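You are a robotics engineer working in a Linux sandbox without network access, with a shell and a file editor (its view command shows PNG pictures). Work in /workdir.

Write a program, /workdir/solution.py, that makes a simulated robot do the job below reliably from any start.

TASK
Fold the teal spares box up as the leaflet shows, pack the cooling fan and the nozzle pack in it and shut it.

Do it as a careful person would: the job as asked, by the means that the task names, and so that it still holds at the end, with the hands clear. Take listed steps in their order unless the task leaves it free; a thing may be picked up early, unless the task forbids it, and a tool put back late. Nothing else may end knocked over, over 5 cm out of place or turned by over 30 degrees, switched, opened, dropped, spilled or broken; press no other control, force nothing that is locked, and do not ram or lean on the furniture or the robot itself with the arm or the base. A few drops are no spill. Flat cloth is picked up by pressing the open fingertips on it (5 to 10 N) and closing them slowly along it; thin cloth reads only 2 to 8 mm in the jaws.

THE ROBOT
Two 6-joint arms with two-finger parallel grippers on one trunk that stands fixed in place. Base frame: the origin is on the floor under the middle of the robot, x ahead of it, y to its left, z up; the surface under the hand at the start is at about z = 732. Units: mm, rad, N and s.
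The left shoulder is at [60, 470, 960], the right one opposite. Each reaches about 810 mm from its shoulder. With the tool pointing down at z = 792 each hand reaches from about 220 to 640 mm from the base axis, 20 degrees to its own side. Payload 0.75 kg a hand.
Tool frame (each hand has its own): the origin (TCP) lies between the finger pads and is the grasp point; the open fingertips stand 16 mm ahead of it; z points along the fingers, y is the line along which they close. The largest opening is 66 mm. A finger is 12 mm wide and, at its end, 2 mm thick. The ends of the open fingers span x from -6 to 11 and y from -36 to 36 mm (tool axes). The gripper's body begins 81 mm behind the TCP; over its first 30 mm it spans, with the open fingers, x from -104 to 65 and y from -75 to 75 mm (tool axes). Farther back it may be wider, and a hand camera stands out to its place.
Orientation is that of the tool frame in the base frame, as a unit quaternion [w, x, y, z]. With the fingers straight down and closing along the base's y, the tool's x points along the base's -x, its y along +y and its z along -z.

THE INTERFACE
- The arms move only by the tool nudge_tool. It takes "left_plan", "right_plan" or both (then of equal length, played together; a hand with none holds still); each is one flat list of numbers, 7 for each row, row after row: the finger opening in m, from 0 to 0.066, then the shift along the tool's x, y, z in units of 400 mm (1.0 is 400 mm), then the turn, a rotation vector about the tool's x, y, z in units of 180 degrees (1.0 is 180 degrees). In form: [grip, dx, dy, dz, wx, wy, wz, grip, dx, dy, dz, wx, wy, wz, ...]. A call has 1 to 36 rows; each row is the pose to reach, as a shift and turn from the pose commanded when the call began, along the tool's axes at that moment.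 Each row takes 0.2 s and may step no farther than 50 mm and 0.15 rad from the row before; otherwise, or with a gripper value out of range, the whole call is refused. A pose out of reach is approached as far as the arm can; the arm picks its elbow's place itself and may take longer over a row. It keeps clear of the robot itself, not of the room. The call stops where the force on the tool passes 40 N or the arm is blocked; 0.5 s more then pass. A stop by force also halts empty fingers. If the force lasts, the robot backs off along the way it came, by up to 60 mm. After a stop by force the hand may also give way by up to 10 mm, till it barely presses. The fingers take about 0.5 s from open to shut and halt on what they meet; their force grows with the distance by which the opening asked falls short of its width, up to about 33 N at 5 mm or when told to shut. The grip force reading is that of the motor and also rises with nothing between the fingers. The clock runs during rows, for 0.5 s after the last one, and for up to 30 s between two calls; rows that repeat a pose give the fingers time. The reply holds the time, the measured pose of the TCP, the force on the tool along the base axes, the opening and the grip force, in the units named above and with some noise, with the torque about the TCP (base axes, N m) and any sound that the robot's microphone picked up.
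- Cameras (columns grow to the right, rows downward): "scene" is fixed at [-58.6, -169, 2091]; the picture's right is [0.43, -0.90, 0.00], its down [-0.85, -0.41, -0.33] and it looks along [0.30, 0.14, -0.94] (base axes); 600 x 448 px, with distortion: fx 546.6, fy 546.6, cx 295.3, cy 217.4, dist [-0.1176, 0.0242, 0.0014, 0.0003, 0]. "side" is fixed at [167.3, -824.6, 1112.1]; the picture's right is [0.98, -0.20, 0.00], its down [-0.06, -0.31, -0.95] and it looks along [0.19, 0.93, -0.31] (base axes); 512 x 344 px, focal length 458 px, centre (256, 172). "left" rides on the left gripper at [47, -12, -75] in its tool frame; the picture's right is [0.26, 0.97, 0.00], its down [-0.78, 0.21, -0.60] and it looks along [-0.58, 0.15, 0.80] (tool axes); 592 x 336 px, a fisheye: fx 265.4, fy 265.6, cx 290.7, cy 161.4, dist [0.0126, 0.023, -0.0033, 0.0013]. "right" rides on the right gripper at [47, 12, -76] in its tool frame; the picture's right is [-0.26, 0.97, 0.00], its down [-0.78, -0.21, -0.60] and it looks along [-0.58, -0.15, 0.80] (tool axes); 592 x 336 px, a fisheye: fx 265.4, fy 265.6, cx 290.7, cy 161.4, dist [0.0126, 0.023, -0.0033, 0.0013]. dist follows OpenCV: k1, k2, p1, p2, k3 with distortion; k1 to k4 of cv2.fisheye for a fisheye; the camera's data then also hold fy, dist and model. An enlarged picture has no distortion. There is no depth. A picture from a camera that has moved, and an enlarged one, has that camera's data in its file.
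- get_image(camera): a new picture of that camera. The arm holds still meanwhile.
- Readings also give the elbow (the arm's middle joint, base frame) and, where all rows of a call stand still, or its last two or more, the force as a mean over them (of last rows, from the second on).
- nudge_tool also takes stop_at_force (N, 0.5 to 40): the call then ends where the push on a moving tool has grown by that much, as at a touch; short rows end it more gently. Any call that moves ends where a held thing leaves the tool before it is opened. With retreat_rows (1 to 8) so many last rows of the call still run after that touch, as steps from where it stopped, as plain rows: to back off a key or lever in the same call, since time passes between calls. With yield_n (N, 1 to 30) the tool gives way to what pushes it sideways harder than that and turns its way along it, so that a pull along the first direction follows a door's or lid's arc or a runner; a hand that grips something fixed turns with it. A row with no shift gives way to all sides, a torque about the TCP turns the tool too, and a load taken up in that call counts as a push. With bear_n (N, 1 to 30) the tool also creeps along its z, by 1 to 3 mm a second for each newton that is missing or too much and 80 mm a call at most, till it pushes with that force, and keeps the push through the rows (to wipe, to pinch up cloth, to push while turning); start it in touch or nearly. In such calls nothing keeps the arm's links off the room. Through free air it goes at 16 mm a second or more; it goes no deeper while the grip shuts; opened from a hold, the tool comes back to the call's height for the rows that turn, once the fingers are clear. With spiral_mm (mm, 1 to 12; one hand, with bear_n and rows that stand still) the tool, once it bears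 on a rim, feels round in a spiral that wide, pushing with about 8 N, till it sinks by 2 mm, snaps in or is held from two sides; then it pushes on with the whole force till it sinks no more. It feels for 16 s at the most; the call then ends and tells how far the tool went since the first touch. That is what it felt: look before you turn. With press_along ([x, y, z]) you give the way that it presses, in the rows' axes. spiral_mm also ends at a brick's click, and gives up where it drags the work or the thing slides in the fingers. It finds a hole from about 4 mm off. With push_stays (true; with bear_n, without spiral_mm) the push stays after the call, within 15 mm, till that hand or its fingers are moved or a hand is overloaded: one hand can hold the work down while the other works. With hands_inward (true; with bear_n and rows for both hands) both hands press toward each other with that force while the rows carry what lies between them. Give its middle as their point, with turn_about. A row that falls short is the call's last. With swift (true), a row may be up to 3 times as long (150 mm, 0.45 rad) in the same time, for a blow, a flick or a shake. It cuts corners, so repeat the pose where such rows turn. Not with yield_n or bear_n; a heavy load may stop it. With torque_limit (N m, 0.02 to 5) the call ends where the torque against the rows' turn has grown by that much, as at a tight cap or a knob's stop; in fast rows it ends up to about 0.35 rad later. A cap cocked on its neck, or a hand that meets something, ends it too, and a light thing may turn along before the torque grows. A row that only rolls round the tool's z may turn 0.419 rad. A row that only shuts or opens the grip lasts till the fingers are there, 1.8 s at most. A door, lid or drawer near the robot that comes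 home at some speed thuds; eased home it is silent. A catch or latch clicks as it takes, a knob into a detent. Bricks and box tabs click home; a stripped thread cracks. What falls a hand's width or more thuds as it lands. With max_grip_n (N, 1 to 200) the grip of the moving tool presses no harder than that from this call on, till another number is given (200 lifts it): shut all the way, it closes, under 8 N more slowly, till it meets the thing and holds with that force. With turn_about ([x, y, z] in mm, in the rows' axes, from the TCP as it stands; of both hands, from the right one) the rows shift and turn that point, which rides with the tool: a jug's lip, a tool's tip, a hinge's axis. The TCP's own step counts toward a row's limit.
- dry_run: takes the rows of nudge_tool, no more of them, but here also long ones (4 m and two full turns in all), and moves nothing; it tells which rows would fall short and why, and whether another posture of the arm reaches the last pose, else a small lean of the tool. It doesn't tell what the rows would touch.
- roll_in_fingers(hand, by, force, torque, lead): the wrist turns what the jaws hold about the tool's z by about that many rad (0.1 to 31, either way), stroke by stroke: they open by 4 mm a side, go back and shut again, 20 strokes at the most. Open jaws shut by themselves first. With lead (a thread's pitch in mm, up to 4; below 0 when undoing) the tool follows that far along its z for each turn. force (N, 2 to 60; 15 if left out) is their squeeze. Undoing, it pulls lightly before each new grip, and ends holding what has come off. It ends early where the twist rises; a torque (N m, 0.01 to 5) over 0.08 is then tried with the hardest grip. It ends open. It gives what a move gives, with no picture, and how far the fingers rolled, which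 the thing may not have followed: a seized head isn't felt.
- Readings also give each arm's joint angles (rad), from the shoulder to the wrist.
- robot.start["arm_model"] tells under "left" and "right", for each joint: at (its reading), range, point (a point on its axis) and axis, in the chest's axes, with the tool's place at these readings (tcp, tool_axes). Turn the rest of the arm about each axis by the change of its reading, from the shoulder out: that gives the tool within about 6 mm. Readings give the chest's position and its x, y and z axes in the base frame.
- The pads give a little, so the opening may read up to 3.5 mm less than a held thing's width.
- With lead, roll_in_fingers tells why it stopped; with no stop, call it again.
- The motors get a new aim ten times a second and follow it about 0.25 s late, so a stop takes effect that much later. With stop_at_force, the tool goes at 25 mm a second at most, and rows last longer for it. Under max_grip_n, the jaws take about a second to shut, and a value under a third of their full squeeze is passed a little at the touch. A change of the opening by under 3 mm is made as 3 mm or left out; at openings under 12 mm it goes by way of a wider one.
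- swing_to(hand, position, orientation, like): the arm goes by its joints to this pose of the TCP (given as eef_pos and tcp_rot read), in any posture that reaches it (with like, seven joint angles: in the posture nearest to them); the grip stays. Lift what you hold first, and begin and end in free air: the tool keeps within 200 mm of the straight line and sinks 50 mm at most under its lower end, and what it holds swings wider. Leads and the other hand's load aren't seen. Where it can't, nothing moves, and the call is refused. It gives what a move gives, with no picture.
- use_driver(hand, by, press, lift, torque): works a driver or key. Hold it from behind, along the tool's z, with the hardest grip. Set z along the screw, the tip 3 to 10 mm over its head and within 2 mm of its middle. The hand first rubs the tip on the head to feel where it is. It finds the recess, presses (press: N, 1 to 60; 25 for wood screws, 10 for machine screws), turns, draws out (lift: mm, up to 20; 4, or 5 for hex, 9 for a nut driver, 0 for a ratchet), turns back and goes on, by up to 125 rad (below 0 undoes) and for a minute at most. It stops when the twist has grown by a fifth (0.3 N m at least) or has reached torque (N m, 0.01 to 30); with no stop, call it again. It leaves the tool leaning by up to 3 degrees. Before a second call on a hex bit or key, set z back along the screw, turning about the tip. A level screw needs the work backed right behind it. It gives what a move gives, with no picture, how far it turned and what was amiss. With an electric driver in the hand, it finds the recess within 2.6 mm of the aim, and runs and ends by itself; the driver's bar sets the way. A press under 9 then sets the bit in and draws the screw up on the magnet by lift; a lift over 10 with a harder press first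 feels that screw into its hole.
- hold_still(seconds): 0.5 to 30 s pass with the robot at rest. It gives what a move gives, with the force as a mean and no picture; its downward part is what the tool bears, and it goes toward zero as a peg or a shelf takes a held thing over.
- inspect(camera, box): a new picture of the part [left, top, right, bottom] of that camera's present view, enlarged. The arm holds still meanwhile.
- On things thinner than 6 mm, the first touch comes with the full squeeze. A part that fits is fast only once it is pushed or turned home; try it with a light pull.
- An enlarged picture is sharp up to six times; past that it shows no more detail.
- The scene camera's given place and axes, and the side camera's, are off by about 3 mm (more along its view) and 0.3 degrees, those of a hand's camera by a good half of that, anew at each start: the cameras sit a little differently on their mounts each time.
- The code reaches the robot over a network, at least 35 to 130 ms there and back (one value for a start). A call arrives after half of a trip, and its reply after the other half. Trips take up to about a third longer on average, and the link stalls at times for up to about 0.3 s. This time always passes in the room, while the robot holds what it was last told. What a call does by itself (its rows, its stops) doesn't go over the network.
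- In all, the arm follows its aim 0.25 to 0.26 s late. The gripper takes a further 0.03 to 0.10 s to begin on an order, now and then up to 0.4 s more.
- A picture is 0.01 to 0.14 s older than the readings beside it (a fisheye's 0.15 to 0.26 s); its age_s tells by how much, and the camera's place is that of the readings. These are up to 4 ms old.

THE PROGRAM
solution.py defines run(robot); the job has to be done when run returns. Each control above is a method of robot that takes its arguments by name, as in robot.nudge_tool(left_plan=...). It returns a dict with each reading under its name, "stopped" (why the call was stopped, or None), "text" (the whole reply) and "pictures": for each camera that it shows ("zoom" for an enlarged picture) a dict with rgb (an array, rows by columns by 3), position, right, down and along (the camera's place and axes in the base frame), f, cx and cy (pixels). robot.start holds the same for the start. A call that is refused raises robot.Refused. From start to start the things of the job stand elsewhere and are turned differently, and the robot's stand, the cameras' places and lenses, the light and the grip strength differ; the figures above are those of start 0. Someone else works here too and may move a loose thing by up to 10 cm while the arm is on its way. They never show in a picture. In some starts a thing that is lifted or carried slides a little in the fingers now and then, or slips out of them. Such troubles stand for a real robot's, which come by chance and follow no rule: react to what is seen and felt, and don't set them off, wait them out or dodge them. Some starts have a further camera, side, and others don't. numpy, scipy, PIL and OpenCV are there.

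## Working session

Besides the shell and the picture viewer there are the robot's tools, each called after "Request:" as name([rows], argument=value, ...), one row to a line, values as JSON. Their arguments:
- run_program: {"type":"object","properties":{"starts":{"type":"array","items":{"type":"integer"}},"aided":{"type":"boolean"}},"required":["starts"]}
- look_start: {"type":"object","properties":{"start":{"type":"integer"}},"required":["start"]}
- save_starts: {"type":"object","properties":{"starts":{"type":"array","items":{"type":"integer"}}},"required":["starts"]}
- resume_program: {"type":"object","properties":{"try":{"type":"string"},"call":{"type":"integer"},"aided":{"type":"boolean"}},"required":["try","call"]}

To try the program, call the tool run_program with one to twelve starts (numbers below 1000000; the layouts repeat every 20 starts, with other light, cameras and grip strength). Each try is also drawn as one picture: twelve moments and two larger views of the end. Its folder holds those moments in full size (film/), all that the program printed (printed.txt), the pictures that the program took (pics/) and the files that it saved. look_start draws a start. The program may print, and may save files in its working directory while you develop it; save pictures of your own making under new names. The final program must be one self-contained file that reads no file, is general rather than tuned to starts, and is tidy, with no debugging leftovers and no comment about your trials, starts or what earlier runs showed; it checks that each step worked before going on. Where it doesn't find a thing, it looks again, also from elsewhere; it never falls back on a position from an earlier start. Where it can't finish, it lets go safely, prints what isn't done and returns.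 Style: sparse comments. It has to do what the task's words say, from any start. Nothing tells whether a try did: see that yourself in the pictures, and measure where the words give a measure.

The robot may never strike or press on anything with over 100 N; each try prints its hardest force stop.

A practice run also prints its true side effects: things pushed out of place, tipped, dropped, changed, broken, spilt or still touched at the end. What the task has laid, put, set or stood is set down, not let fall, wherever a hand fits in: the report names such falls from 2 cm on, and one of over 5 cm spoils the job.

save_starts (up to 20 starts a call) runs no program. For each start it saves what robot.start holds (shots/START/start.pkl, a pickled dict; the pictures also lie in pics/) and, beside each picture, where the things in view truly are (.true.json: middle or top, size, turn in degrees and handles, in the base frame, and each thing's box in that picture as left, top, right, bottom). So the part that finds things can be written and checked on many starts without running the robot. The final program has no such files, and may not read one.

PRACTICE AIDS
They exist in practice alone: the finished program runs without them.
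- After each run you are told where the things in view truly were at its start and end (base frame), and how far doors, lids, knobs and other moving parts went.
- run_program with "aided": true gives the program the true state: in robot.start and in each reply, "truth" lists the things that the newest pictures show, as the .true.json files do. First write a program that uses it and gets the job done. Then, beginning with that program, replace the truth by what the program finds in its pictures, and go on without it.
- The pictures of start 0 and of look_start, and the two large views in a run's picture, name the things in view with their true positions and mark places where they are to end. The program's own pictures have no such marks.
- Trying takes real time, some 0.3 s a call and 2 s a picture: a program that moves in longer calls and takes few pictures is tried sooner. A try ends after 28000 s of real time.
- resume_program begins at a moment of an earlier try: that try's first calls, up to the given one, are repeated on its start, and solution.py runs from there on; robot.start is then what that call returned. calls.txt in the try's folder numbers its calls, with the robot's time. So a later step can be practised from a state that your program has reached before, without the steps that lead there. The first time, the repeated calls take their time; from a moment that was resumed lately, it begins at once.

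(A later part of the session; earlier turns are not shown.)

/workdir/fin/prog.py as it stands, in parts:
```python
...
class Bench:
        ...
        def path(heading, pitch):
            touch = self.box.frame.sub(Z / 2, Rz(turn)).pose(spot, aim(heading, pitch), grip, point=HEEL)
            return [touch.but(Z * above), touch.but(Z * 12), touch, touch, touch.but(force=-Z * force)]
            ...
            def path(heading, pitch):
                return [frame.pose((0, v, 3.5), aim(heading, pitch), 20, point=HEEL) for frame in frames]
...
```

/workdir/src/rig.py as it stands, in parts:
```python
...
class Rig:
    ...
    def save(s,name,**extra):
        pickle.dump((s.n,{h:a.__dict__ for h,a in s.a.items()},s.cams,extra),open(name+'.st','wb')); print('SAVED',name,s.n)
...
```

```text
truly, at the end (base frame, mm): teal spares box middle [406.0, -20.0, 733.0], turned -3.0 degrees; cooling fan middle [368.0, -2.0, 745.0], turned 1.0 degrees; teal spares box inside top [406.0, -18.0, 735.0], turned -3.0 degrees; nozzle pack middle [427.0, -30.0, 744.0], turned 180.0 degrees; teal spares box left front ear middle [345.0, -85.0, 760.0], turned to 89.6 degrees (shut 90.0, open 0.0); teal spares box left side middle [319.0, -15.0, 760.0], turned to 89.7 degrees (shut 90.0, open 0.0); teal spares box left lid wing middle [326.0, -11.0, 766.0], turned to 95.4 degrees (shut 90.0, open 0.0); teal spares box left back ear middle [353.0, 52.0, 760.0], turned to 89.5 degrees (shut 90.0, open 0.0); teal spares box wall top middle [402.0, -88.0, 787.0], turned to 87.0 degrees (shut 90.0, open 0.0); teal spares box front wall middle [402.0, -91.0, 760.0], turned to 89.5 degrees (shut 90.0, open 0.0); teal spares box inner wall middle [402.0, -84.0, 761.0], turned to 92.2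 degrees (shut 90.0, open 0.0); teal spares box lid flap middle [402.0, -80.0, 764.0], turned to 87.0 degrees (shut 90.0, open 0.0); teal spares box back wall middle [410.0, 53.0, 760.0], turned to 87.7 degrees (shut 90.0, open 0.0); teal spares box lid middle [406.0, -13.0, 786.0], turned to 92.7 degrees (shut 90.0, open 0.0); stepper driver middle [390.0, -455.0, 752.0], turned -90.0 degrees
truly, parts that move: teal spares box left front ear turns from 90 (shut) to 0 (open) degrees: -0 at the start, -12.8 to 165.3 on the way, 89.6 at the end; teal spares box left lid wing turns from 90 (shut) to 0 (open) degrees: 0 at the start, -0.6 to 160.8 on the way, 95.4 at the end; teal spares box wall top turns from 90 (shut) to 0 (open) degrees: -0 at the start, -0 to 89 on the way, 87 at the end; teal spares box inner wall turns from 90 (shut) to 0 (open) degrees: -0 at the start, -0 to 114.7 on the way, 92.2 at the end; teal spares box front wall turns from 90 (shut) to 0 (open) degrees: -0 at the start, -0.2 to 91.4 on the way, 89.5 at the end; teal spares box lid turns from 90 (shut) to 0 (open) degrees: 0 at the start, -2.3 to 92.7 on the way, 92.7 at the end; teal spares box left back ear turns from 90 (shut) to 0 (open) degrees: 0 at the start, -12.7 to 162.2 on the way, 89.5 at the end; teal spares box back wall turns from 90 (shut) to 0 (open) degrees: -0 at the start, -1.1 to 90.6 on the way, 87.7 at the end
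The box is folded, packed and shut.

start 256: the program ran to its end; ended at 882 s after 417 calls; force stops 0; side effects: none; picture: runs/091_start256/film.png
truly, at the start (base frame, mm): teal spares box middle [455.0, 51.0, 733.0], turned -16.0 degrees; cooling fan middle [373.0, 399.0, 742.0], turned 90.0 degrees; teal spares box inside top [455.0, 53.0, 735.0], turned -16.0 degrees; nozzle pack middle [404.0, -306.0, 741.0], turned -56.0 degrees; teal spares box left lid wing middle [411.0, 266.0, 733.0], turned to 0.0 degrees (shut 90.0, open 0.0); teal spares box left back ear middle [374.0, 176.0, 733.0], turned to 0.0 degrees (shut 90.0, open 0.0); teal spares box lid middle [508.0, 235.0, 733.0], turned to 0.0 degrees (shut 90.0, open 0.0); teal spares box inner wall middle [410.0, -100.0, 733.0], turned to -0.0 degrees (shut 90.0, open 0.0); teal spares box back wall middle [482.0, 145.0, 733.0], turned to -0.0 degrees (shut 90.0, open 0.0); teal spares box wall top middle [418.0, -72.0, 733.0], turned to -0.0 degrees (shut 90.0, open 0.0); teal spares box left front ear middle [319.0, -11.0, 733.0], turned to -0.0 degrees (shut 90.0, open 0.0); teal spares box front wall middle [427.0, -43.0, 733.0], turned to -0.0 degrees (shut 90.0, open 0.0); teal spares box lid flap middle [533.0, 319.0, 733.0], turned to 0.0 degrees (shut 90.0, open 0.0); teal spares box left side middle [346.0, 83.0, 733.0], turned to -0.0 degrees (shut 90.0, open 0.0); teal spares box right lid wing middle [607.0, 209.0, 733.0], turned to 0.0 degrees (shut 90.0, open 0.0); teal spares box right back ear middle [590.0, 113.0, 733.0], turned to 0.0 degrees (shut 90.0, open 0.0)
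truly, at the end (base frame, mm): teal spares box middle [411.0, -8.0, 733.0], turned -2.0 degrees; cooling fan middle [376.0, 10.0, 745.0], turned 90.0 degrees; teal spares box inside top [411.0, -6.0, 735.0], turned -2.0 degrees; nozzle pack middle [433.0, -14.0, 744.0], turned 0.0 degrees; teal spares box left front ear middle [351.0, -74.0, 760.0], turned to 89.6 degrees (shut 90.0, open 0.0); teal spares box left back ear middle [356.0, 63.0, 760.0], turned to 89.6 degrees (shut 90.0, open 0.0); teal spares box left side middle [324.0, -4.0, 760.0], turned to 89.5 degrees (shut 90.0, open 0.0); teal spares box left lid wing middle [331.0, 0.0, 766.0], turned to 94.5 degrees (shut 90.0, open 0.0); teal spares box wall top middle [408.0, -76.0, 787.0], turned to 84.9 degrees (shut 90.0, open 0.0); teal spares box front wall middle [408.0, -79.0, 760.0], turned to 89.5 degrees (shut 90.0, open 0.0); teal spares box inner wall middle [408.0, -72.0, 761.0], turned to 94.3 degrees (shut 90.0, open 0.0); teal spares box lid flap middle [409.0, -68.0, 764.0], turned to 87.2 degrees (shut 90.0, open 0.0); teal spares box back wall middle [414.0, 65.0, 760.0], turned to 87.6 degrees (shut 90.0, open 0.0); teal spares box lid middle [411.0, -1.0, 786.0], turned to 92.5 degrees (shut 90.0, open 0.0)
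truly, parts that move: teal spares box left lid wing turns from 90 (shut) to 0 (open) degrees: 0 at the start, -0.6 to 160.9 on the way, 94.5 at the end; teal spares box left back ear turns from 90 (shut) to 0 (open) degrees: 0 at the start, -13.8 to 163.3 on the way, 89.6 at the end; teal spares box lid turns from 90 (shut) to 0 (open) degrees: 0 at the start, -2.1 to 92.5 on the way, 92.5 at the end; teal spares box inner wall turns from 90 (shut) to 0 (open) degrees: -0 at the start, -0 to 116.1 on the way, 94.3 at the end; teal spares box back wall turns from 90 (shut) to 0 (open) degrees: -0 at the start, -1.3 to 90.7 on the way, 87.6 at the end; teal spares box wall top turns from 90 (shut) to 0 (open) degrees: -0 at the start, -0 to 86.8 on the way, 84.9 at the end; teal spares box left front ear turns from 90 (shut) to 0 (open) degrees: -0 at the start, -13.9 to 164 on the way, 89.6 at the end; teal spares box front wall turns from 90 (shut) to 0 (open) degrees: -0 at the start, -0.1 to 91.3 on the way, 89.5 at the end
The box is folded, packed and shut.

start 257: the program ran to its end; ended at 872 s after 408 calls; force stops 0; side effects: none; picture: runs/091_start257/film.png
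truly, at the start (base frame, mm): teal spares box middle [466.0, 129.0, 733.0], turned 167.0 degrees; cooling fan middle [653.0, 336.0, 742.0], turned -109.0 degrees; teal spares box inside top [466.0, 127.0, 735.0], turned 167.0 degrees; nozzle pack middle [478.0, -232.0, 741.0], turned -21.0 degrees; teal spares box right lid wing middle [323.0, -38.0, 733.0], turned to 0.0 degrees (shut 90.0, open 0.0); teal spares box lid middle [423.0, -58.0, 733.0], turned to -0.0 degrees (shut 90.0, open 0.0); teal spares box right front ear middle [378.0, 249.0, 733.0], turned to -0.0 degrees (shut 90.0, open 0.0); teal spares box lid flap middle [403.0, -144.0, 733.0], turned to 0.0 degrees (shut 90.0, open 0.0); teal spares box right side middle [356.0, 154.0, 733.0], turned to -0.0 degrees (shut 90.0, open 0.0); teal spares box right back ear middle [334.0, 59.0, 733.0], turned to 0.0 degrees (shut 90.0, open 0.0); teal spares box back wall middle [444.0, 33.0, 733.0], turned to -0.0 degrees (shut 90.0, open 0.0); teal spares box front wall middle [488.0, 225.0, 733.0], turned to -0.0 degrees (shut 90.0, open 0.0); teal spares box wall top middle [495.0, 254.0, 733.0], turned to -0.0 degrees (shut 90.0, open 0.0); teal spares box left lid wing middle [522.0, -84.0, 733.0], turned to 0.0 degrees (shut 90.0, open 0.0); teal spares box inner wall middle [501.0, 282.0, 733.0], turned to -0.0 degrees (shut 90.0, open 0.0); teal spares box left back ear middle [554.0, 8.0, 733.0], turned to 0.0 degrees (shut 90.0, open 0.0)
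truly, at the end (base frame, mm): teal spares box middle [402.0, 20.0, 733.0], turned -176.0 degrees; cooling fan middle [423.0, 28.0, 745.0], turned -90.0 degrees; teal spares box inside top [402.0, 18.0, 735.0], turned -176.0 degrees; nozzle pack middle [364.0, 3.0, 744.0], turned 0.0 degrees; teal spares box right front ear middle [339.0, 84.0, 760.0], turned to 89.6 degrees (shut 90.0, open 0.0); teal spares box right side middle [315.0, 13.0, 760.0], turned to 89.3 degrees (shut 90.0, open 0.0); teal spares box right lid wing middle [321.0, 10.0, 766.0], turned to 93.3 degrees (shut 90.0, open 0.0); teal spares box right back ear middle [349.0, -51.0, 760.0], turned to 92.5 degrees (shut 90.0, open 0.0); teal spares box wall top middle [396.0, 88.0, 787.0], turned to 88.1 degrees (shut 90.0, open 0.0); teal spares box front wall middle [396.0, 91.0, 760.0], turned to 89.5 degrees (shut 90.0, open 0.0); teal spares box inner wall middle [397.0, 84.0, 761.0], turned to 91.1 degrees (shut 90.0, open 0.0); teal spares box lid flap middle [397.0, 80.0, 764.0], turned to 87.5 degrees (shut 90.0, open 0.0); teal spares box back wall middle [407.0, -53.0, 760.0], turned to 88.0 degrees (shut 90.0, open 0.0); teal spares box lid middle [402.0, 13.0, 786.0], turned to 92.3 degrees (shut 90.0, open 0.0); teal spares box left front ear middle [453.0, 92.0, 760.0], turned to 89.6 degrees (shut 90.0, open 0.0)
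truly, parts that move: teal spares box right lid wing turns from 90 (shut) to 0 (open) degrees: 0 at the start, 0 to 158.7 on the way, 93.3 at the end; teal spares box lid turns from 90 (shut) to 0 (open) degrees: -0 at the start, -1 to 92.3 on the way, 92.3 at the end; teal spares box right front ear turns from 90 (shut) to 0 (open) degrees: -0 at the start, -14 to 163.4 on the way, 89.6 at the end; teal spares box lid flap turns from 90 (shut) to 0 (open) degrees: 0 at the start, -10.8 to 119.4 on the way, 87.5 at the end; teal spares box right side turns from 90 (shut) to 0 (open) degrees: -0 at the start, -0 to 141.4 on the way, 89.3 at the end; teal spares box right back ear turns from 90 (shut) to 0 (open) degrees: 0 at the start, -14 to 160.9 on the way, 92.5 at the end; teal spares box back wall turns from 90 (shut) to 0 (open) degrees: -0 at the start, -1.5 to 90.6 on the way, 88 at the end; teal spares box front wall turns from 90 (shut) to 0 (open) degrees: -0 at the start, -0.1 to 91.2 on the way, 89.5 at the end
The box is folded, packed and shut.

start 258: the program ran to its end; ended at 939 s after 459 calls; force stops 0; side effects: none; picture: runs/091_start258/film.png
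truly, at the start (base frame, mm): teal spares box middle [465.0, -22.0, 733.0], turned 16.0 degrees; cooling fan middle [538.0, 307.0, 742.0], turned 100.0 degrees; teal spares box inside top [465.0, -20.0, 735.0], turned 16.0 degrees; nozzle pack middle [477.0, -308.0, 741.0], turned -29.0 degrees; teal spares box left front ear middle [383.0, -146.0, 733.0], turned to -0.0 degrees (shut 90.0, open 0.0); teal spares box left side middle [356.0, -52.0, 733.0], turned to -0.0 degrees (shut 90.0, open 0.0); teal spares box front wall middle [492.0, -116.0, 733.0], turned to -0.0 degrees (shut 90.0, open 0.0); teal spares box wall top middle [500.0, -145.0, 733.0], turned to -0.0 degrees (shut 90.0, open 0.0); teal spares box inner wall middle [508.0, -173.0, 733.0], turned to -0.0 degrees (shut 90.0, open 0.0); teal spares box left back ear middle [330.0, 42.0, 733.0], turned to 0.0 degrees (shut 90.0, open 0.0); teal spares box right front ear middle [601.0, -85.0, 733.0], turned to -0.0 degrees (shut 90.0, open 0.0); teal spares box back wall middle [439.0, 73.0, 733.0], turned to -0.0 degrees (shut 90.0, open 0.0); teal spares box left lid wing middle [314.0, 138.0, 733.0], turned to 0.0 degrees (shut 90.0, open 0.0); teal spares box right side middle [574.0, 9.0, 733.0], turned to -0.0 degrees (shut 90.0, open 0.0); teal spares box lid middle [413.0, 163.0, 733.0], turned to 0.0 degrees (shut 90.0, open 0.0); teal spares box lid flap middle [389.0, 248.0, 733.0], turned to 0.0 degrees (shut 90.0, open 0.0)
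truly, at the end (base frame, mm): teal spares box middle [413.0, -1.0, 733.0], turned -6.0 degrees; cooling fan middle [376.0, 15.0, 745.0], turned 89.0 degrees; teal spares box inside top [413.0, 1.0, 735.0], turned -6.0 degrees; nozzle pack middle [435.0, -15.0, 744.0], turned -1.0 degrees; teal spares box left front ear middle [348.0, -63.0, 760.0], turned to 89.6 degrees (shut 90.0, open 0.0); teal spares box left back ear middle [362.0, 73.0, 760.0], turned to 89.6 degrees (shut 90.0, open 0.0); teal spares box left lid wing middle [332.0, 11.0, 766.0], turned to 92.3 degrees (shut 90.0, open 0.0); teal spares box left side middle [326.0, 8.0, 760.0], turned to 89.4 degrees (shut 90.0, open 0.0); teal spares box wall top middle [406.0, -69.0, 787.0], turned to 86.0 degrees (shut 90.0, open 0.0); teal spares box front wall middle [405.0, -73.0, 760.0], turned to 89.5 degrees (shut 90.0, open 0.0); teal spares box inner wall middle [406.0, -66.0, 761.0], turned to 93.3 degrees (shut 90.0, open 0.0); teal spares box lid flap middle [406.0, -61.0, 763.0], turned to 87.0 degrees (shut 90.0, open 0.0); teal spares box back wall middle [420.0, 71.0, 760.0], turned to 87.6 degrees (shut 90.0, open 0.0); teal spares box lid middle [413.0, 6.0, 786.0], turned to 92.8 degrees (shut 90.0, open 0.0)
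truly, parts that move: teal spares box left front ear turns from 90 (shut) to 0 (open) degrees: -0 at the start, -13.2 to 162.6 on the way, 89.6 at the end; teal spares box left side turns from 90 (shut) to 0 (open) degrees: -0 at the start, -0 to 141 on the way, 89.4 at the end; teal spares box front wall turns from 90 (shut) to 0 (open) degrees: -0 at the start, -0.1 to 91.2 on the way, 89.5 at the end; teal spares box wall top turns from 90 (shut) to 0 (open) degrees: -0 at the start, -0 to 89 on the way, 86 at the end; teal spares box inner wall turns from 90 (shut) to 0 (open) degrees: -0 at the start, -0 to 116 on the way, 93.3 at the end; teal spares box left back ear turns from 90 (shut) to 0 (open) degrees: 0 at the start, -13.2 to 163.7 on the way, 89.6 at the end; teal spares box right front ear turns from 90 (shut) to 0 (open) degrees: -0 at the start, -9.8 to 163.2 on the way, 89.6 at the end; teal spares box back wall turns from 90 (shut) to 0 (open) degrees: -0 at the start, -1.2 to 90.7 on the way, 87.6 at the end
Could not shut the lid: the back wall is at 52 degrees, the lid is at 50 degrees.
The box is folded, packed and shut.

start 259: the program ran to its end; ended at 847 s after 398 calls; force stops 0; side effects: none; picture: runs/091_start259/film.png
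truly, at the start (base frame, mm): teal spares box middle [471.0, 144.0, 733.0], turned 169.0 degrees; cooling fan middle [389.0, 441.0, 742.0], turned 62.0 degrees; teal spares box inside top [471.0, 143.0, 735.0], turned 169.0 degrees; nozzle pack middle [630.0, -159.0, 741.0], turned -145.0 degrees; stepper driver middle [440.0, -515.0, 752.0], turned -90.0 degrees; teal spares box inner wall middle [502.0, 299.0, 733.0], turned to -0.0 degrees (shut 90.0, open 0.0); stepper driver middle [495.0, -515.0, 752.0], turned 0.0 degrees; teal spares box wall top middle [496.0, 270.0, 733.0], turned to -0.0 degrees (shut 90.0, open 0.0); teal spares box right front ear middle [379.0, 262.0, 733.0], turned to -0.0 degrees (shut 90.0, open 0.0); stepper driver middle [440.0, -460.0, 752.0], turned 0.0 degrees; teal spares box front wall middle [490.0, 241.0, 733.0], turned to -0.0 degrees (shut 90.0, open 0.0); relay middle [547.0, -490.0, 755.0], turned 0.0 degrees; stepper driver middle [440.0, -405.0, 752.0], turned -90.0 degrees; processor module middle [495.0, -425.0, 750.0], turned -90.0 degrees; teal spares box right side middle [360.0, 167.0, 733.0], turned to -0.0 degrees (shut 90.0, open 0.0); teal spares box left front ear middle [601.0, 218.0, 733.0], turned to -0.0 degrees (shut 90.0, open 0.0)
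truly, at the end (base frame, mm): teal spares box middle [405.0, 20.0, 733.0], turned -175.0 degrees; cooling fan middle [431.0, 29.0, 745.0], turned 92.0 degrees; teal spares box inside top [405.0, 18.0, 735.0], turned -175.0 degrees; nozzle pack middle [367.0, -3.0, 744.0], turned -178.0 degrees; teal spares box right front ear middle [341.0, 83.0, 760.0], turned to 89.6 degrees (shut 90.0, open 0.0); teal spares box right side middle [318.0, 12.0, 760.0], turned to 89.3 degrees (shut 90.0, open 0.0); teal spares box right back ear middle [354.0, -53.0, 760.0], turned to 90.9 degrees (shut 90.0, open 0.0); teal spares box right lid wing middle [325.0, 8.0, 766.0], turned to 95.8 degrees (shut 90.0, open 0.0); teal spares box wall top middle [398.0, 88.0, 787.0], turned to 88.0 degrees (shut 90.0, open 0.0); teal spares box front wall middle [398.0, 92.0, 760.0], turned to 89.5 degrees (shut 90.0, open 0.0); teal spares box inner wall middle [399.0, 84.0, 761.0], turned to 91.2 degrees (shut 90.0, open 0.0); teal spares box lid flap middle [399.0, 80.0, 764.0], turned to 87.3 degrees (shut 90.0, open 0.0); teal spares box back wall middle [412.0, -52.0, 760.0], turned to 87.7 degrees (shut 90.0, open 0.0); teal spares box lid middle [405.0, 13.0, 786.0], turned to 92.5 degrees (shut 90.0, open 0.0)
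truly, parts that move: teal spares box inner wall turns from 90 (shut) to 0 (open) degrees: -0 at the start, -0 to 110.7 on the way, 91.2 at the end; teal spares box wall top turns from 90 (shut) to 0 (open) degrees: -0 at the start, -0 to 89.7 on the way, 88 at the end; teal spares box right front ear turns from 90 (shut) to 0 (open) degrees: -0 at the start, -10.4 to 162.3 on the way, 89.6 at the end; teal spares box front wall turns from 90 (shut) to 0 (open) degrees: -0 at the start, -0.1 to 91.2 on the way, 89.5 at the end; teal spares box right side turns from 90 (shut) to 0 (open) degrees: -0 at the start, -0 to 139.7 on the way, 89.3 at the end; teal spares box left front ear turns from 90 (shut) to 0 (open) degrees: -0 at the start, -8.5 to 161.6 on the way, 89.6 at the end; teal spares box right back ear turns from 90 (shut) to 0 (open) degrees: 0 at the start, -10.4 to 161 on the way, 90.9 at the end; teal spares box right lid wing turns from 90 (shut) to 0 (open) degrees: 0 at the start, 0 to 161.2 on the way, 95.8 at the end
The box is folded, packed and shut.
```

View /workdir/runs/091_start250/film.png

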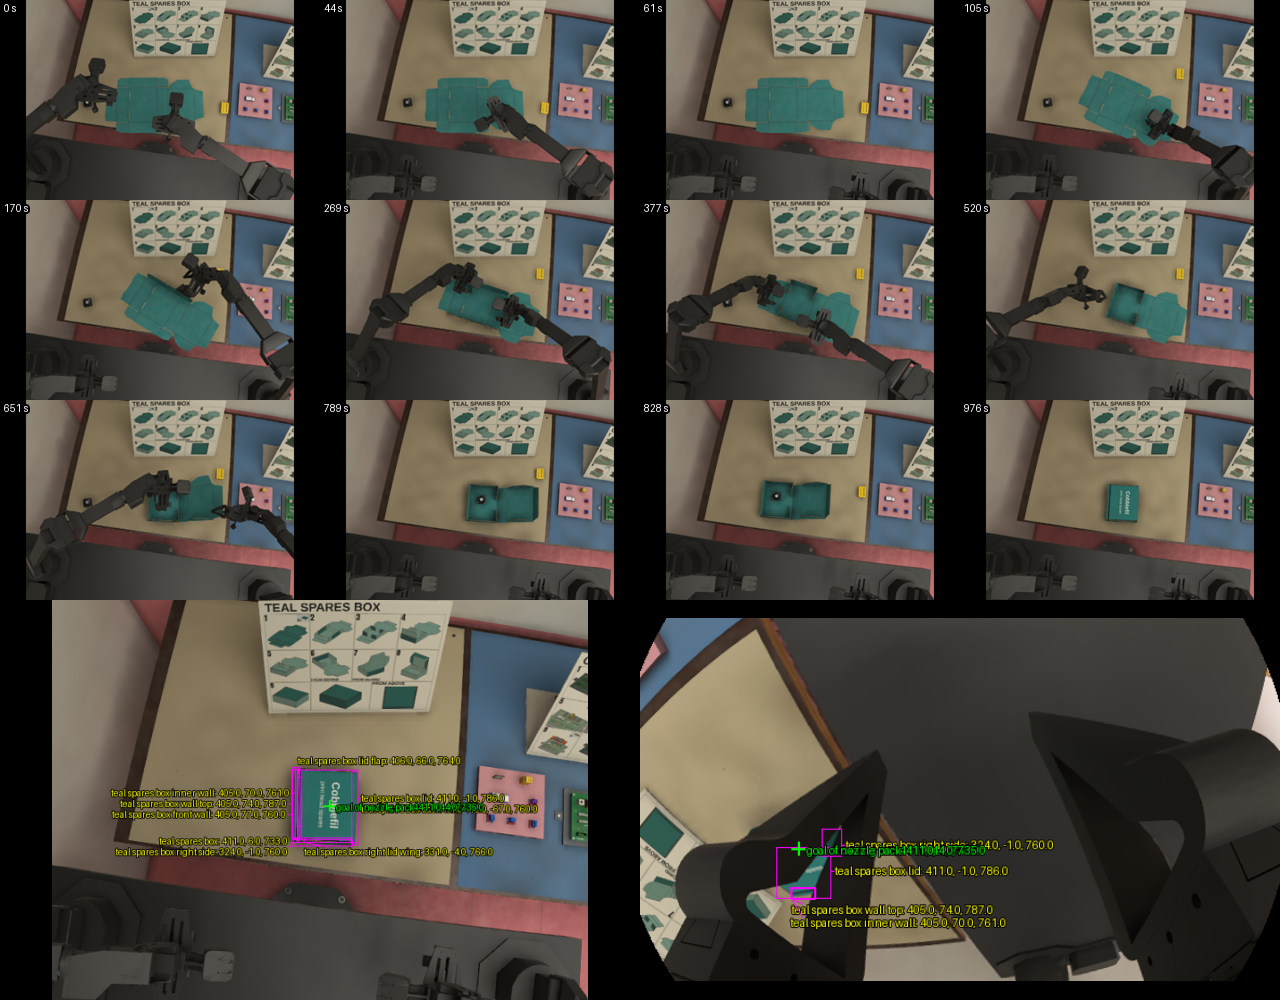

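View /workdir/runs/091_start258/film.png

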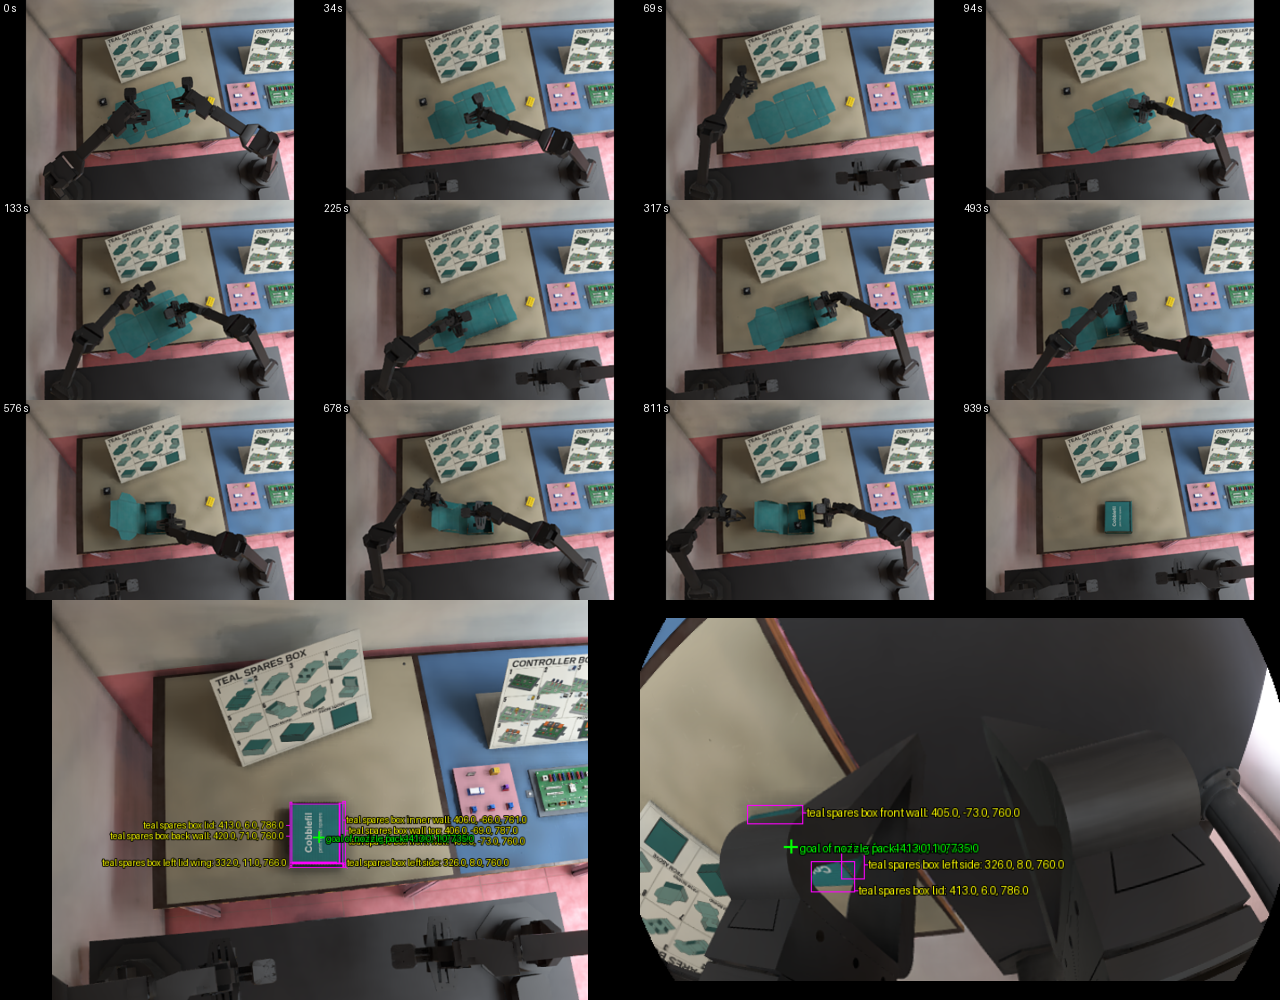

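```bash
cd /workdir; sed -n 1310,1581p solution.py
```

```text
    def shut(self, attempt):
        """One hand swings the lid over from behind; the other holds the box and then tucks the flap in."""
        holder, worker = self.front_arm, self.lid_arm
        self.bring(FOR_LID, 25)
        self.press(holder, (0, -68, 56), (90,), (45,), 16, grip=50, above=60)

        def upper(x, z, pitch, grip=56, force=(0, 0, 0)):
            crease = self.box.frame.sub((0, 71.6, HALF_CARD), Rz(-90))
            return crease.pose((x, 0, z), aim(0, pitch, 90), grip, force, (2.5, grip / 2 + HALF_CARD, 16))

        def behind(slope, along, gap, grip=56):
            c, s = cs(slope)
            return upper(-along * c - gap * s, along * s - gap * c, 42, grip)

        def over(slope, grip=56, push=0, down=0):
            (c, s), pitch = cs(slope), np.interp(slope, (3, 16, 37, 70), (80, 68, 50, 45))
            return upper(52 * c - HALF_CARD * s, 53 + 52 * s + HALF_CARD * c, pitch, grip, (push, 0, -down))

        def tuck(slope, fold, gap=0, push=0):
            pitch = np.interp(fold - slope, (20, 80), (50, 38))
            flap = self.box.frame.sub((0, 71.6, 54.5), Rx(180 - slope)).sub((0, 133, 0), Rx(fold))
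            gap += HALF_CARD + 5.5 * abs(cs(fold - slope + pitch)[0])
            return Pose(flap.at((0, 23, -gap)), self.box.frame.axes @ aim(90, pitch), 50, flap.axes[:, 2] * push)

        def shift(v, z):
            return self.box.frame.axes @ (0, v, z)

        self.go(worker, upper(-240, 170, 60), upper(-225, 70, 42), speed=150, turn=45)
        if self.box['lid'] < 25:
            self.go(worker, *(behind(slope, 174, 2 + 12 * max(np.tan(np.radians(64 - slope)), 0))
                              for slope in np.linspace(min(24, self.slope() - 8), 66, 6)), speed=80)
            self.go(worker, behind(76, 145, 2), behind(84, 120, 2), behind(91, 103, 1), speed=70)
            self.go(worker, over(78), over(70, 58), over(52, 58), over(37, 58), speed=35)
        else:
            self.go(worker, behind(35, 90, 0, 0), behind(50, 60, 4, 0), behind(70, 54, 3, 0), behind(93, 48, 2, 0),
                    speed=60)
            self.go(worker, upper(-3, 59, 42, 14), upper(10, 68, 45, 24), over(37, 58), speed=35)
        self.go(holder, holder.goal.but(), holder.goal.but(shift(-45, 30)), tuck(37, 56).but(shift(-55, 15)))
        self.expect({'back wall': 90, 'lid': 48})
        self.look()
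        self.go(holder, tuck(37, 56, 14))
        stages = ((36, 60, 0, 0), (32, 76, 3, 2), (27, 93, 5, 4), (22, 105, 6, 5), (16, 106, 6, 6))
        self.move({holder: [tuck(slope, fold, 0, push) for slope, fold, push, _ in stages],
                   worker: [over(slope, 56, push, down) for slope, _, push, down in stages]}, speed=22, hold=2)
        for down in (6, 10, 14):
            self.go(worker, over(13, 56, 3, down), speed=30, hold=2)
            if worker.miss[2] < 3:
                break
        self.go(holder, holder.goal.but(shift(-30, 25)), speed=40)
        for down in (2, 5, 8, 12):
            self.go(worker, over(4, down=down), speed=30, hold=2)
            if worker.miss[2] < 1.5:
                break
        self.wait(7)
        self.expect({'back wall': 88, 'lid': 90, 'flap': 88, 'near back ear': 90, 'far back ear': 90})

    def level_lid(self, attempt):
        """Press with one finger on the wall's top and the other on the lid."""
        self.bring(FOR_LID, 40)
        self.loose.clear()
        self.press(self.front_arm, (0, -55, 56), (180,), (78, 70, 86, 62), 16, grip=24, above=40)
        self.wait(7)
        height = self.front_arm.miss[2]
        self.expect({'back wall': 88, 'lid': 92})
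        self.take_stock('back wall', 'lid')
        if height > 4 or self.box['lid'] < 78:
            raise Failed('the lid does not lie down')


class Job(Folder):
    def __init__(self, robot):
        super().__init__(robot)
        self.things = [Thing('cooling fan', (40, 40, 20), blackness, 0.8, [(0, 4, 0.6), (16, 1.8, 2.2)]),
                       Thing('nozzle pack', (56, 38, 18), yellowness, 0.4)]

    def locate(self, thing):
        views = self.views()
        for _, place, _ in thing.candidates(next(views)):
            if thing.find(self.overview(place[None], 90), place):
                return
        _, place, _, view = max(((*next(thing.candidates(view)), view) for view in views), key=itemgetter(0))
        if not thing.find(view, place):
            raise Failed(f'the {thing.name} was not found')

    def carry(self, thing, target, pitches):
        """Take a thing where it lies and set it down at the target, passing low over any card on the way."""
        arm, card = self.arm_for(thing), self.box.edge_points()[::3]
        passed = cKDTree(np.linspace(thing.place, target, 20)[:, :2]).query(card[:, :2])[0] < 110
        height = card[passed, 2].max(initial=TABLE + 3) - TABLE + 22
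        rise = max(95, height - 25)

        def path(quarters, pitch):
            take = Pose(thing.place + Z * 10, aim(thing.heading + 90 * quarters, pitch), 66, point=(2.5, 0, 10))
            put = Pose(target + Z * 10, aim(0, pitch), 0, point=take.point)
            hover = take.but(take.R[:, 2] * rise / take.R[2, 2] + 35 * unit(take.R[:, 0] * (1, 1, 0)))
            return [arm.in_reach(hover), take, arm.in_reach(take.but(Z * height, 0)), put.but(Z * height), put]

        def room(choice, points):
            hover, take, *_ = path(*choice)
            return min(hand_gap(pose, points) for pose in (hover, *(take.but(Z * up) for up in range(0, 150, 35))))

        def merit(choice):
            quarters, pitch = choice
            ease = arm.ease([arm.goal, *path(*choice)])
            awkward = abs(wrap(thing.heading + 90 * quarters - 30 * arm.sign)) / 60
            return min(ease, room(choice, card) / 2 - 7) - awkward - thing.size[1 - quarters % 2] / 4 + pitch / 20

        def check_grip(*widths):
            if np.abs(np.subtract(widths, arm.width)).min() > 6:
                raise Failed(f'the {thing.name} is not in the grip')

        choice, before = max(product(range(4), pitches), key=merit), thing.heading
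        if room(choice, card[card[:, 2] > TABLE + 60]) < 1:
            raise Failed(f'the lid hangs over the {thing.name}')
        self.approach(arm, path(*choice)[0], hold=3)
        if not thing.find(Shot(self.rig, arm).view(), thing.place):
            raise Failed(f'the {thing.name} was moved')
        period = 90 if thing.size[0] == thing.size[1] else 180
        thing.heading = before + (thing.heading - before + period / 2) % period - period / 2
        _, take, lifted, above, put = path(*choice)
        self.rig.plan({arm: [take, lifted, above, put]})
        self.go(arm, arm.in_reach(take.but(Z * (rise - 15))), take, speed=80, hold=2)
        self.go(arm, take.but(grip=0), hold=4)
        check_grip(*thing.size)
        held = arm.width
        try:
            self.go(arm, lifted, speed=120)
            check_grip(held)
            self.go(arm, above, put.but(Z * 25), speed=140, turn=45)
            check_grip(held)
            self.go(arm, put, put.but(force=-Z * 3), speed=35, hold=2)
            check_grip(held)
        except Failed:
            if arm.width > 10:
                self.go(arm, arm.goal.but(Z * (lifted.p[2] - arm.goal.p[2])), lifted, take.but(grip=0), speed=80)
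            raise
        self.go(arm, put.but(grip=min(held + 10, 66)), hold=3)
        self.go(arm, arm.goal.but(Z * 80))
        thing.place = target

    def arm_for(self, thing):
        return min(self.rig.arms, key=lambda arm: norm(thing.place - arm.shoulder))

    def clearance(self, places):
        """The distance from all that the blank is going to sweep."""
        stops = np.linspace([self.box.place, *STOPS[:-1]], STOPS, 6).reshape(-1, 3)
        swept = np.vstack([self.box.moved(place).edge_points()[::2, :2] for place in stops])
        return cKDTree(swept).query(places[..., :2])[0]

    def set_aside(self, thing):
        """Move a thing to the nearest free spot on the table that the blank will not cover."""
        self.clear()
        places, free, _ = table_top(self.overview(), self.box)
        free |= norm(places - thing.place[:2]) < 45
        room = cv2.distanceTransform(free.astype(np.uint8), cv2.DIST_L2, 5) * 2.5
        outreach = norm(places - self.arm_for(thing).shoulder[:2])
        margins = room - 42, self.clearance(places) - 62, 585 - outreach, places[..., 0] - 290
        merit = np.min(margins, 0).clip(None, 8) - norm(places - thing.place[:2]) / 50
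        spot = places[np.unravel_index(merit.argmax(), merit.shape)]
        self.carry(thing, np.array([*spot, TABLE]), (85, 75, 65, 55))

    def make_room(self, thing, attempt):
        self.locate(thing)
        if self.clearance(thing.place) < 48:
            self.set_aside(thing)
            self.locate(thing)
            if self.clearance(thing.place) < 40:
                raise Failed(f'the {thing.name} is still in the way')

    def pack(self, thing, attempt):
        if attempt in (2, 4):
            if self.arm_for(thing) is self.lid_arm:
                self.bring(FOR_LID + 130 * Y, 25)
            self.locate(thing)
            self.set_aside(thing)
        self.bring(FOR_LID, 25)
        self.locate(thing)
        other, = (each for each in self.things if each is not thing)
        spots = self.box.frame.at([(-22, -8, 3), (38, 15, 3)])[::-1 if self.arm_for(thing) is self.lid_arm else 1]
        spot = max(spots, key=lambda spot: min(norm(spot - other.place), 48))
        self.carry(thing, spot, (85, 76, 68))
        if not self.is_packed(thing):
            raise Failed(f'the {thing.name} is not seen in the middle of the box')

    def is_packed(self, thing):
        self.take_stock()
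        box = self.box.frame
        found = thing.find(self.overview(box.origin[None], 110), box.origin, 100)
        return found and np.all(np.abs(box.local(thing.place)[:2]) < (56, 38))

    def check_contents(self, attempt):
        for thing in self.things:
            if not self.is_packed(thing):
                self.pack(thing, attempt)

    def cover(self, attempt):
        """Shut the lid; if the contents still show after that, find the shape in which the box stands open."""
        try:
            self.shut(attempt)
        finally:
            self.clear()
            middle = self.box.frame.origin
            view = self.overview(middle[None], 110)
            if any(thing.find(view, middle, 100, 0.3) for thing in self.things):
                shapes = [self.box.bent({'back wall': wall, 'lid': lid, 'flap': 57})
                          for wall, lid in product(range(30, 71, 10), range(0, 61, 10))]
                self.box = search(self.overview(), shapes, 40, (0,))

    def steps(self):
        """Each step's name, what does it, and the range that each crease must then be in."""
        steps = [(f'make room for the blank beside the {thing.name}', partial(self.make_room, thing), {})
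                 for thing in self.things]
        steps += [(f'fold up the {ENDS[su]} side', partial(self.fold_side, su), {f'{ENDS[su]} side': (72, 100)})
                  for su in (-1, 1)]
        steps += [(f'fold in the {ENDS[su]} {WALLS[sv]} ear', partial(self.fold_ear, su, sv),
                   {f'{ENDS[su]} {WALLS[sv]} ear': (84, 112)}) for sv in (-1, 1) for su in (-1, 1)]
        steps += [('raise the front wall', self.raise_front, {'front wall': (30, 95)}),
                  ('lock the inner wall', self.lock_front, {'front wall': (83, 97)}),
                  ('press the tabs home', self.seat_front, {}),
                  ('raise the back wall', self.raise_back, {'back wall': (28, 70)})]
        steps += [(f'fold the {ENDS[su]} wing', partial(self.fold_wing, su), {f'{ENDS[su]} wing': (86, 112)})
                  for su in (1, -1)]
        steps += [('fold the flap', self.fold_flap, {'back wall': (15, 70), 'flap': (42, 85)})]
        steps += [(f'pack the {thing.name}', partial(self.pack, thing), {}) for thing in self.things]
        return steps + [('check the contents', self.check_contents, {}),
                        ('shut the lid', self.cover, {'back wall': (80, 100), 'lid': (76, 115)}),
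                        ('press the lid level', self.level_lid, {})]

    def carry_out(self, name, action, ranges):
        for attempt in range(5):
            troubles = []
            try:
                action(attempt)
            except Failed as failure:
                troubles.append(str(failure))
            self.take_stock(*ranges)
            wrong = [f'the {crease} is at {self.box[crease]:.0f} degrees' for crease, (low, high) in ranges.items()
                     if not low - attempt <= self.box[crease] <= high + attempt]
            if not (wrong if ranges else troubles):
                return
            print(f'Could not {name}: {", ".join(troubles + wrong)}.')
        raise GaveUp(f'could not {name}')

    def prepare(self):
        """Find the box, calibrate on it, and map the ground within reach on which the things may lie."""
        self.find_blank()
        self.calibrate()
        places, top, hidden = table_top(self.overview(), self.box)
        blank = cKDTree(self.box.edge_points()[:, :2]).query(places)[0] < 25
        disc = cv2.getStructuringElement(cv2.MORPH_ELLIPSE, (45, 45))
        ground = cv2.morphologyEx((top | blank | hidden).astype(np.uint8), cv2.MORPH_CLOSE, disc) > 0
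        outreach = np.min([norm(places - arm.shoulder[:2]) for arm in self.rig.arms], 0)
        for thing in self.things:
            thing.ground = cKDTree(places[ground & (outreach < 690)])

    def do(self):
        left = self.steps()
        try:
            self.prepare()
            while left:
                self.carry_out(*left[0])
                left.pop(0)
            print('The box is folded, packed and shut.')
        except (Failed, GaveUp) as trouble:
            print(f'Stopped: {trouble}. Not done: {", ".join(name for name, _, _ in left)}.')
            for arm in self.rig.arms:
                with suppress(Failed):
                    self.clear(arm)


def run(robot):
    Job(robot).do()
```

```bash
cd /workdir; ls runs/091_start250/pics | tail -30; for d in 090_start241 090_start243 090_start244 091_start250 091_start251 091_start253; do echo "== $d"; ls runs/$d/pics | grep -E "(left|right)\.png" | tr '\n' ' '; echo; done; grep -n "" runs/091_start253/calls.txt | sed -n 20,60p | cut -d: -f2 | tr '\n' ';'
```

```text
478_zoom.json
478_zoom.png
479_zoom.json
479_zoom.png
480_zoom.json
480_zoom.png
481_zoom.json
481_zoom.png
482_zoom.json
482_zoom.png
483_zoom.json
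483_zoom.png
485_zoom.json
485_zoom.png
487_zoom.json
487_zoom.png
494_zoom.json
494_zoom.png
505_zoom.json
505_zoom.png
506_zoom.json
506_zoom.png
508_zoom.json
508_zoom.png
510_zoom.json
510_zoom.png
515_zoom.json
515_zoom.png
516_zoom.json
516_zoom.png
== 090_start241
000_left.png 000_right.png 008_left.png 011_left.png 013_left.png 016_left.png 018_left.png 021_left.png 027_right.png 029_right.png 032_right.png 034_right.png 037_right.png 039_right.png 054_right.png 066_right.png 394_left.png 410_right.png 
== 090_start243
000_left.png 000_right.png 006_left.png 009_left.png 011_left.png 014_left.png 016_left.png 019_left.png 025_right.png 027_right.png 030_right.png 032_right.png 035_right.png 037_right.png 476_left.png 492_right.png 501_right.png 
== 090_start244
000_left.png 000_right.png 008_left.png 011_left.png 013_left.png 016_left.png 018_left.png 021_left.png 027_right.png 029_right.png 032_right.png 034_right.png 037_right.png 039_right.png 054_right.png 386_left.png 395_left.png 411_right.png 
== 091_start250
000_left.png 000_right.png 008_left.png 011_left.png 013_left.png 016_left.png 018_left.png 021_left.png 027_right.png 029_right.png 032_right.png 034_right.png 037_right.png 039_right.png 055_right.png 406_left.png 422_right.png 444_right.png 466_right.png 
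== 091_start251
000_left.png 000_right.png 006_left.png 009_left.png 011_left.png 014_left.png 016_left.png 019_left.png 025_right.png 027_right.png 030_right.png 032_right.png 035_right.png 037_right.png 053_right.png 065_right.png 439_left.png 455_right.png 
== 091_start253
000_left.png 000_right.png 006_left.png 009_left.png 011_left.png 014_left.png 016_left.png 019_left.png 025_right.png 027_right.png 030_right.png 032_right.png 035_right.png 037_right.png 053_right.png 368_left.png 384_right.png 
20 29.6 s nudge_tool;21 29.7 s get_image;22 32.8 s nudge_tool;23 32.9 s get_image;24 35.5 s nudge_tool;25 35.7 s get_image;26 39.1 s nudge_tool;27 39.2 s get_image;28 41.5 s nudge_tool;29 41.7 s get_image;30 44.5 s nudge_tool;31 44.6 s get_image;32 46.3 s nudge_tool;33 47.8 s swing_to;34 48.0 s inspect;35 54.2 s inspect;36 54.5 s get_image;37 54.8 s get_image;38 55.8 s inspect;39 56.5 s inspect;40 56.7 s get_image;41 58.0 s inspect;42 58.8 s get_image;43 64.8 s nudge_tool;44 64.9 s get_image;45 68.4 s nudge_tool;46 70.9 s nudge_tool;47 73.1 s nudge_tool;48 75.6 s swing_to;49 75.7 s inspect;50 75.9 s get_image;51 77.1 s inspect;52 77.9 s inspect;53 81.5 s nudge_tool;54 81.6 s inspect;55 84.3 s nudge_tool;56 86.4 s nudge_tool;57 87.6 s nudge_tool;58 90.0 s nudge_tool;59 91.9 s swing_to;60 94.3 s nudge_tool;
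```

```bash
cd /workdir; grep -n -A28 "def clear" solution.py | head -60; cat runs/091_start253/pics/053_right.json | head -c 600; echo; python - <<'E'
import re
for d in '090_start241 090_start243 090_start244 091_start250 091_start251 091_start253'.split():
    L=[l.split() for l in open(f'runs/{d}/calls.txt')]
    print('==',d)
    for i,l in enumerate(L):
        if l[3]=='get_image' and i>33 and L[i-1][3]=='nudge_tool' and L[i+1][3]=='nudge_tool' and L[i+2][3]=='nudge_tool':
            j=i+1; s=[]
            while L[j][3]=='nudge_tool': s.append(round(float(L[j][1])-float(L[j-1][1]),1)); j+=1
            print(l[0],l[1],s,L[j][3])
E
```

```text
769:    def clear(self, *arms):
770-        """Let go, back out and swing the hands over the robot's own plate, out of the camera's way."""
771-        for arm in arms or self.rig.arms:
772-            if self.parked.get(arm) is arm.order:
773-                continue
774-            if arm.tip[2] < TABLE + 190:
775-                loose = arm.goal.but(grip=min(arm.width + 16, 66) if arm.goal.grip < arm.width - 1 else None)
776-                out = loose.but(-45 * loose.R[:, 2])
777-                up = out.but(Z * max(TABLE + 190 - out.p[2], 0))
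778-                self.go(arm, *map(arm.in_reach, (loose, loose, out, up)), speed=130, max_grip_n=200)
779-            self.rig.swing(arm, Pose((70, -220 * arm.sign, 950), aim(88 * arm.sign, 85), arm.goal.grip))
780-            self.parked[arm] = arm.order
781-
782-    def approach(self, arm, pose, hold=1):
783-        """Come down to a pose from high above it."""
784-        high = arm.in_reach(pose.but(Z * max(TABLE + 190 - pose.p[2], 0)))
785-        self.go(arm, high, pose, speed=180, turn=45, hold=hold)
786-
787-    def overview(self, points=None, margin=20):
788-        """A picture from the scene camera, enlarged on the points if any are given."""
789-        if points is None:
790-            picture = self.rig.call('get_image', camera='scene')['pictures']['scene']
791-        else:
792-            spread = (points[:, None] + block(*[(-margin, margin)] * 2, (0,))).reshape(-1, 3)
793-            pixels = View(self.scene, self.correction).project(spread)
794-            whole, low, high = np.array(self.scene['rgb'].shape[1::-1]), pixels.min(0), pixels.max(0)
795-            size = np.clip(((high - low) / whole).max(), 1 / 6, 1) * whole
796-            corner = np.clip((low + high - size) / 2, 0, whole - size)
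797-            picture = self.rig.call('inspect', camera='scene', box=[int(x) for x in (*corner, *corner + size)])
--
1453:    def clearance(self, places):
1454-        """The distance from all that the blank is going to sweep."""
1455-        stops = np.linspace([self.box.place, *STOPS[:-1]], STOPS, 6).reshape(-1, 3)
1456-        swept = np.vstack([self.box.moved(place).edge_points()[::2, :2] for place in stops])
1457-        return cKDTree(swept).query(places[..., :2])[0]
1458-
1459-    def set_aside(self, thing):
1460-        """Move a thing to the nearest free spot on the table that the blank will not cover."""
1461-        self.clear()
1462-        places, free, _ = table_top(self.overview(), self.box)
1463-        free |= norm(places - thing.place[:2]) < 45
1464-        room = cv2.distanceTransform(free.astype(np.uint8), cv2.DIST_L2, 5) * 2.5
1465-        outreach = norm(places - self.arm_for(thing).shoulder[:2])
1466-        margins = room - 42, self.clearance(places) - 62, 585 - outreach, places[..., 0] - 290
1467-        merit = np.min(margins, 0).clip(None, 8) - norm(places - thing.place[:2]) / 50
1468-        spot = places[np.unravel_index(merit.argmax(), merit.shape)]
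1469-        self.carry(thing, np.array([*spot, TABLE]), (85, 75, 65, 55))
1470-
1471-    def make_room(self, thing, attempt):
1472-        self.locate(thing)
1473-        if self.clearance(thing.place) < 48:
1474-            self.set_aside(thing)
1475-            self.locate(thing)
1476-            if self.clearance(thing.place) < 40:
1477-                raise Failed(f'the {thing.name} is still in the way')
1478-
1479-    def pack(self, thing, attempt):
1480-        if attempt in (2, 4):
1481-            if self.arm_for(thing) is self.lid_arm:
{"position": [485.3, -193.4, 918.9], "right": [0.5439, 0.8373, 0.0557], "down": [0.6287, -0.4505, 0.6338], "along": [0.5558, -0.3097, -0.7716], "f": 265.4, "cx": 290.7, "cy": 161.4, "fy": 265.6, "dist": [0.0126, 0.023, -0.0033, 0.0013], "model": "fisheye", "age_s": 0.206}
== 090_start241
45 68.2 [3.6, 2.6, 2.2] swing_to
55 85.8 [3.9, 2.6, 1.2, 1.5, 2.0, 1.8, 1.7, 1.6] swing_to
347 746.3 [3.1, 2.2, 1.6, 4.3, 2.0, 1.8, 1.8, 1.7] swing_to
363 775.1 [4.3, 2.5, 2.4, 4.4, 2.1, 1.8, 1.6, 1.6] swing_to
== 090_start243
425 867.5 [3.4, 2.3, 1.6, 3.4, 2.0, 1.7, 1.6, 1.5] swing_to
441 893.5 [4.0, 2.4, 2.1] swing_to
450 909.3 [4.5, 2.9, 2.2, 7.7, 0.8, 1.9, 2.0, 1.5, 1.6] swing_to
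== 090_start244
45 66.1 [3.8, 2.9, 1.2, 2.3, 2.0, 1.8, 1.7, 1.6] swing_to
339 735.2 [3.1, 2.6, 2.2] swing_to
348 751.2 [3.2, 2.5, 1.6, 4.0, 2.0, 1.9, 1.6, 1.6] swing_to
364 780.2 [4.5, 2.5, 2.4, 4.2, 2.0, 2.0, 1.7, 1.7] swing_to
== 091_start250
45 67.4 [3.4, 2.8, 1.2, 2.3, 2.1, 1.8, 1.7, 1.8] swing_to
357 766.4 [3.4, 2.6, 1.8, 3.9, 2.0, 1.9, 1.8, 1.7] swing_to
373 795.7 [4.3, 2.8, 2.5] swing_to
395 832.8 [3.3, 2.9, 1.3, 1.6, 2.1, 1.8, 1.7, 3.0] inspect
417 874.3 [4.1, 2.5, 2.6, 4.0, 2.1, 1.9, 1.6, 1.6] swing_to
== 091_start251
44 66.6 [3.3, 2.8, 2.3] swing_to
54 86.9 [3.2, 3.0, 1.2, 3.0, 2.1, 1.8, 1.8, 1.6] swing_to
390 834.5 [3.2, 2.7, 1.6, 4.4, 2.1, 1.8, 1.6, 1.6] swing_to
406 863.9 [3.9, 2.8, 2.2, 4.7, 2.0, 1.8, 1.9, 1.6] swing_to
== 091_start253
44 64.9 [3.5, 2.5, 2.2] swing_to
322 705.6 [3.1, 2.6, 1.6, 4.1, 2.0, 1.8, 1.7, 1.6] swing_to
338 735.0 [4.0, 2.7, 2.2, 4.7, 2.0, 1.8, 1.7, 1.6] swing_to
```

```bash
cd /workdir; python - <<'E'
import glob,os,re
from PIL import Image, ImageDraw
cases=[('090_start241',54),('090_start243',492),('090_start244',386),('091_start250',422),('091_start251',53),('091_start253',53)]
W,H=300,224
M=Image.new('RGB',(W*4,H*3))
for k,(d,n) in enumerate(cases):
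    sc=sorted((int(os.path.basename(f)[:3]),f) for f in glob.glob(f'runs/{d}/pics/*_scene.png'))
    b=[x for x in sc if x[0]<n][-1]; a=[x for x in sc if x[0]>n][0]
    for j,(i,f) in enumerate((b,a)):
        im=Image.open(f).convert('RGB').resize((W,H)); ImageDraw.Draw(im).text((3,3),f'{d[4:]} {"before" if j==0 else "after"} {i}',fill='yellow')
        M.paste(im,(((k%2)*2+j)*W,(k//2)*H))
M=M.resize((1600,896)); M.save('v/misses.png')
E
```

```text
(no output)
```

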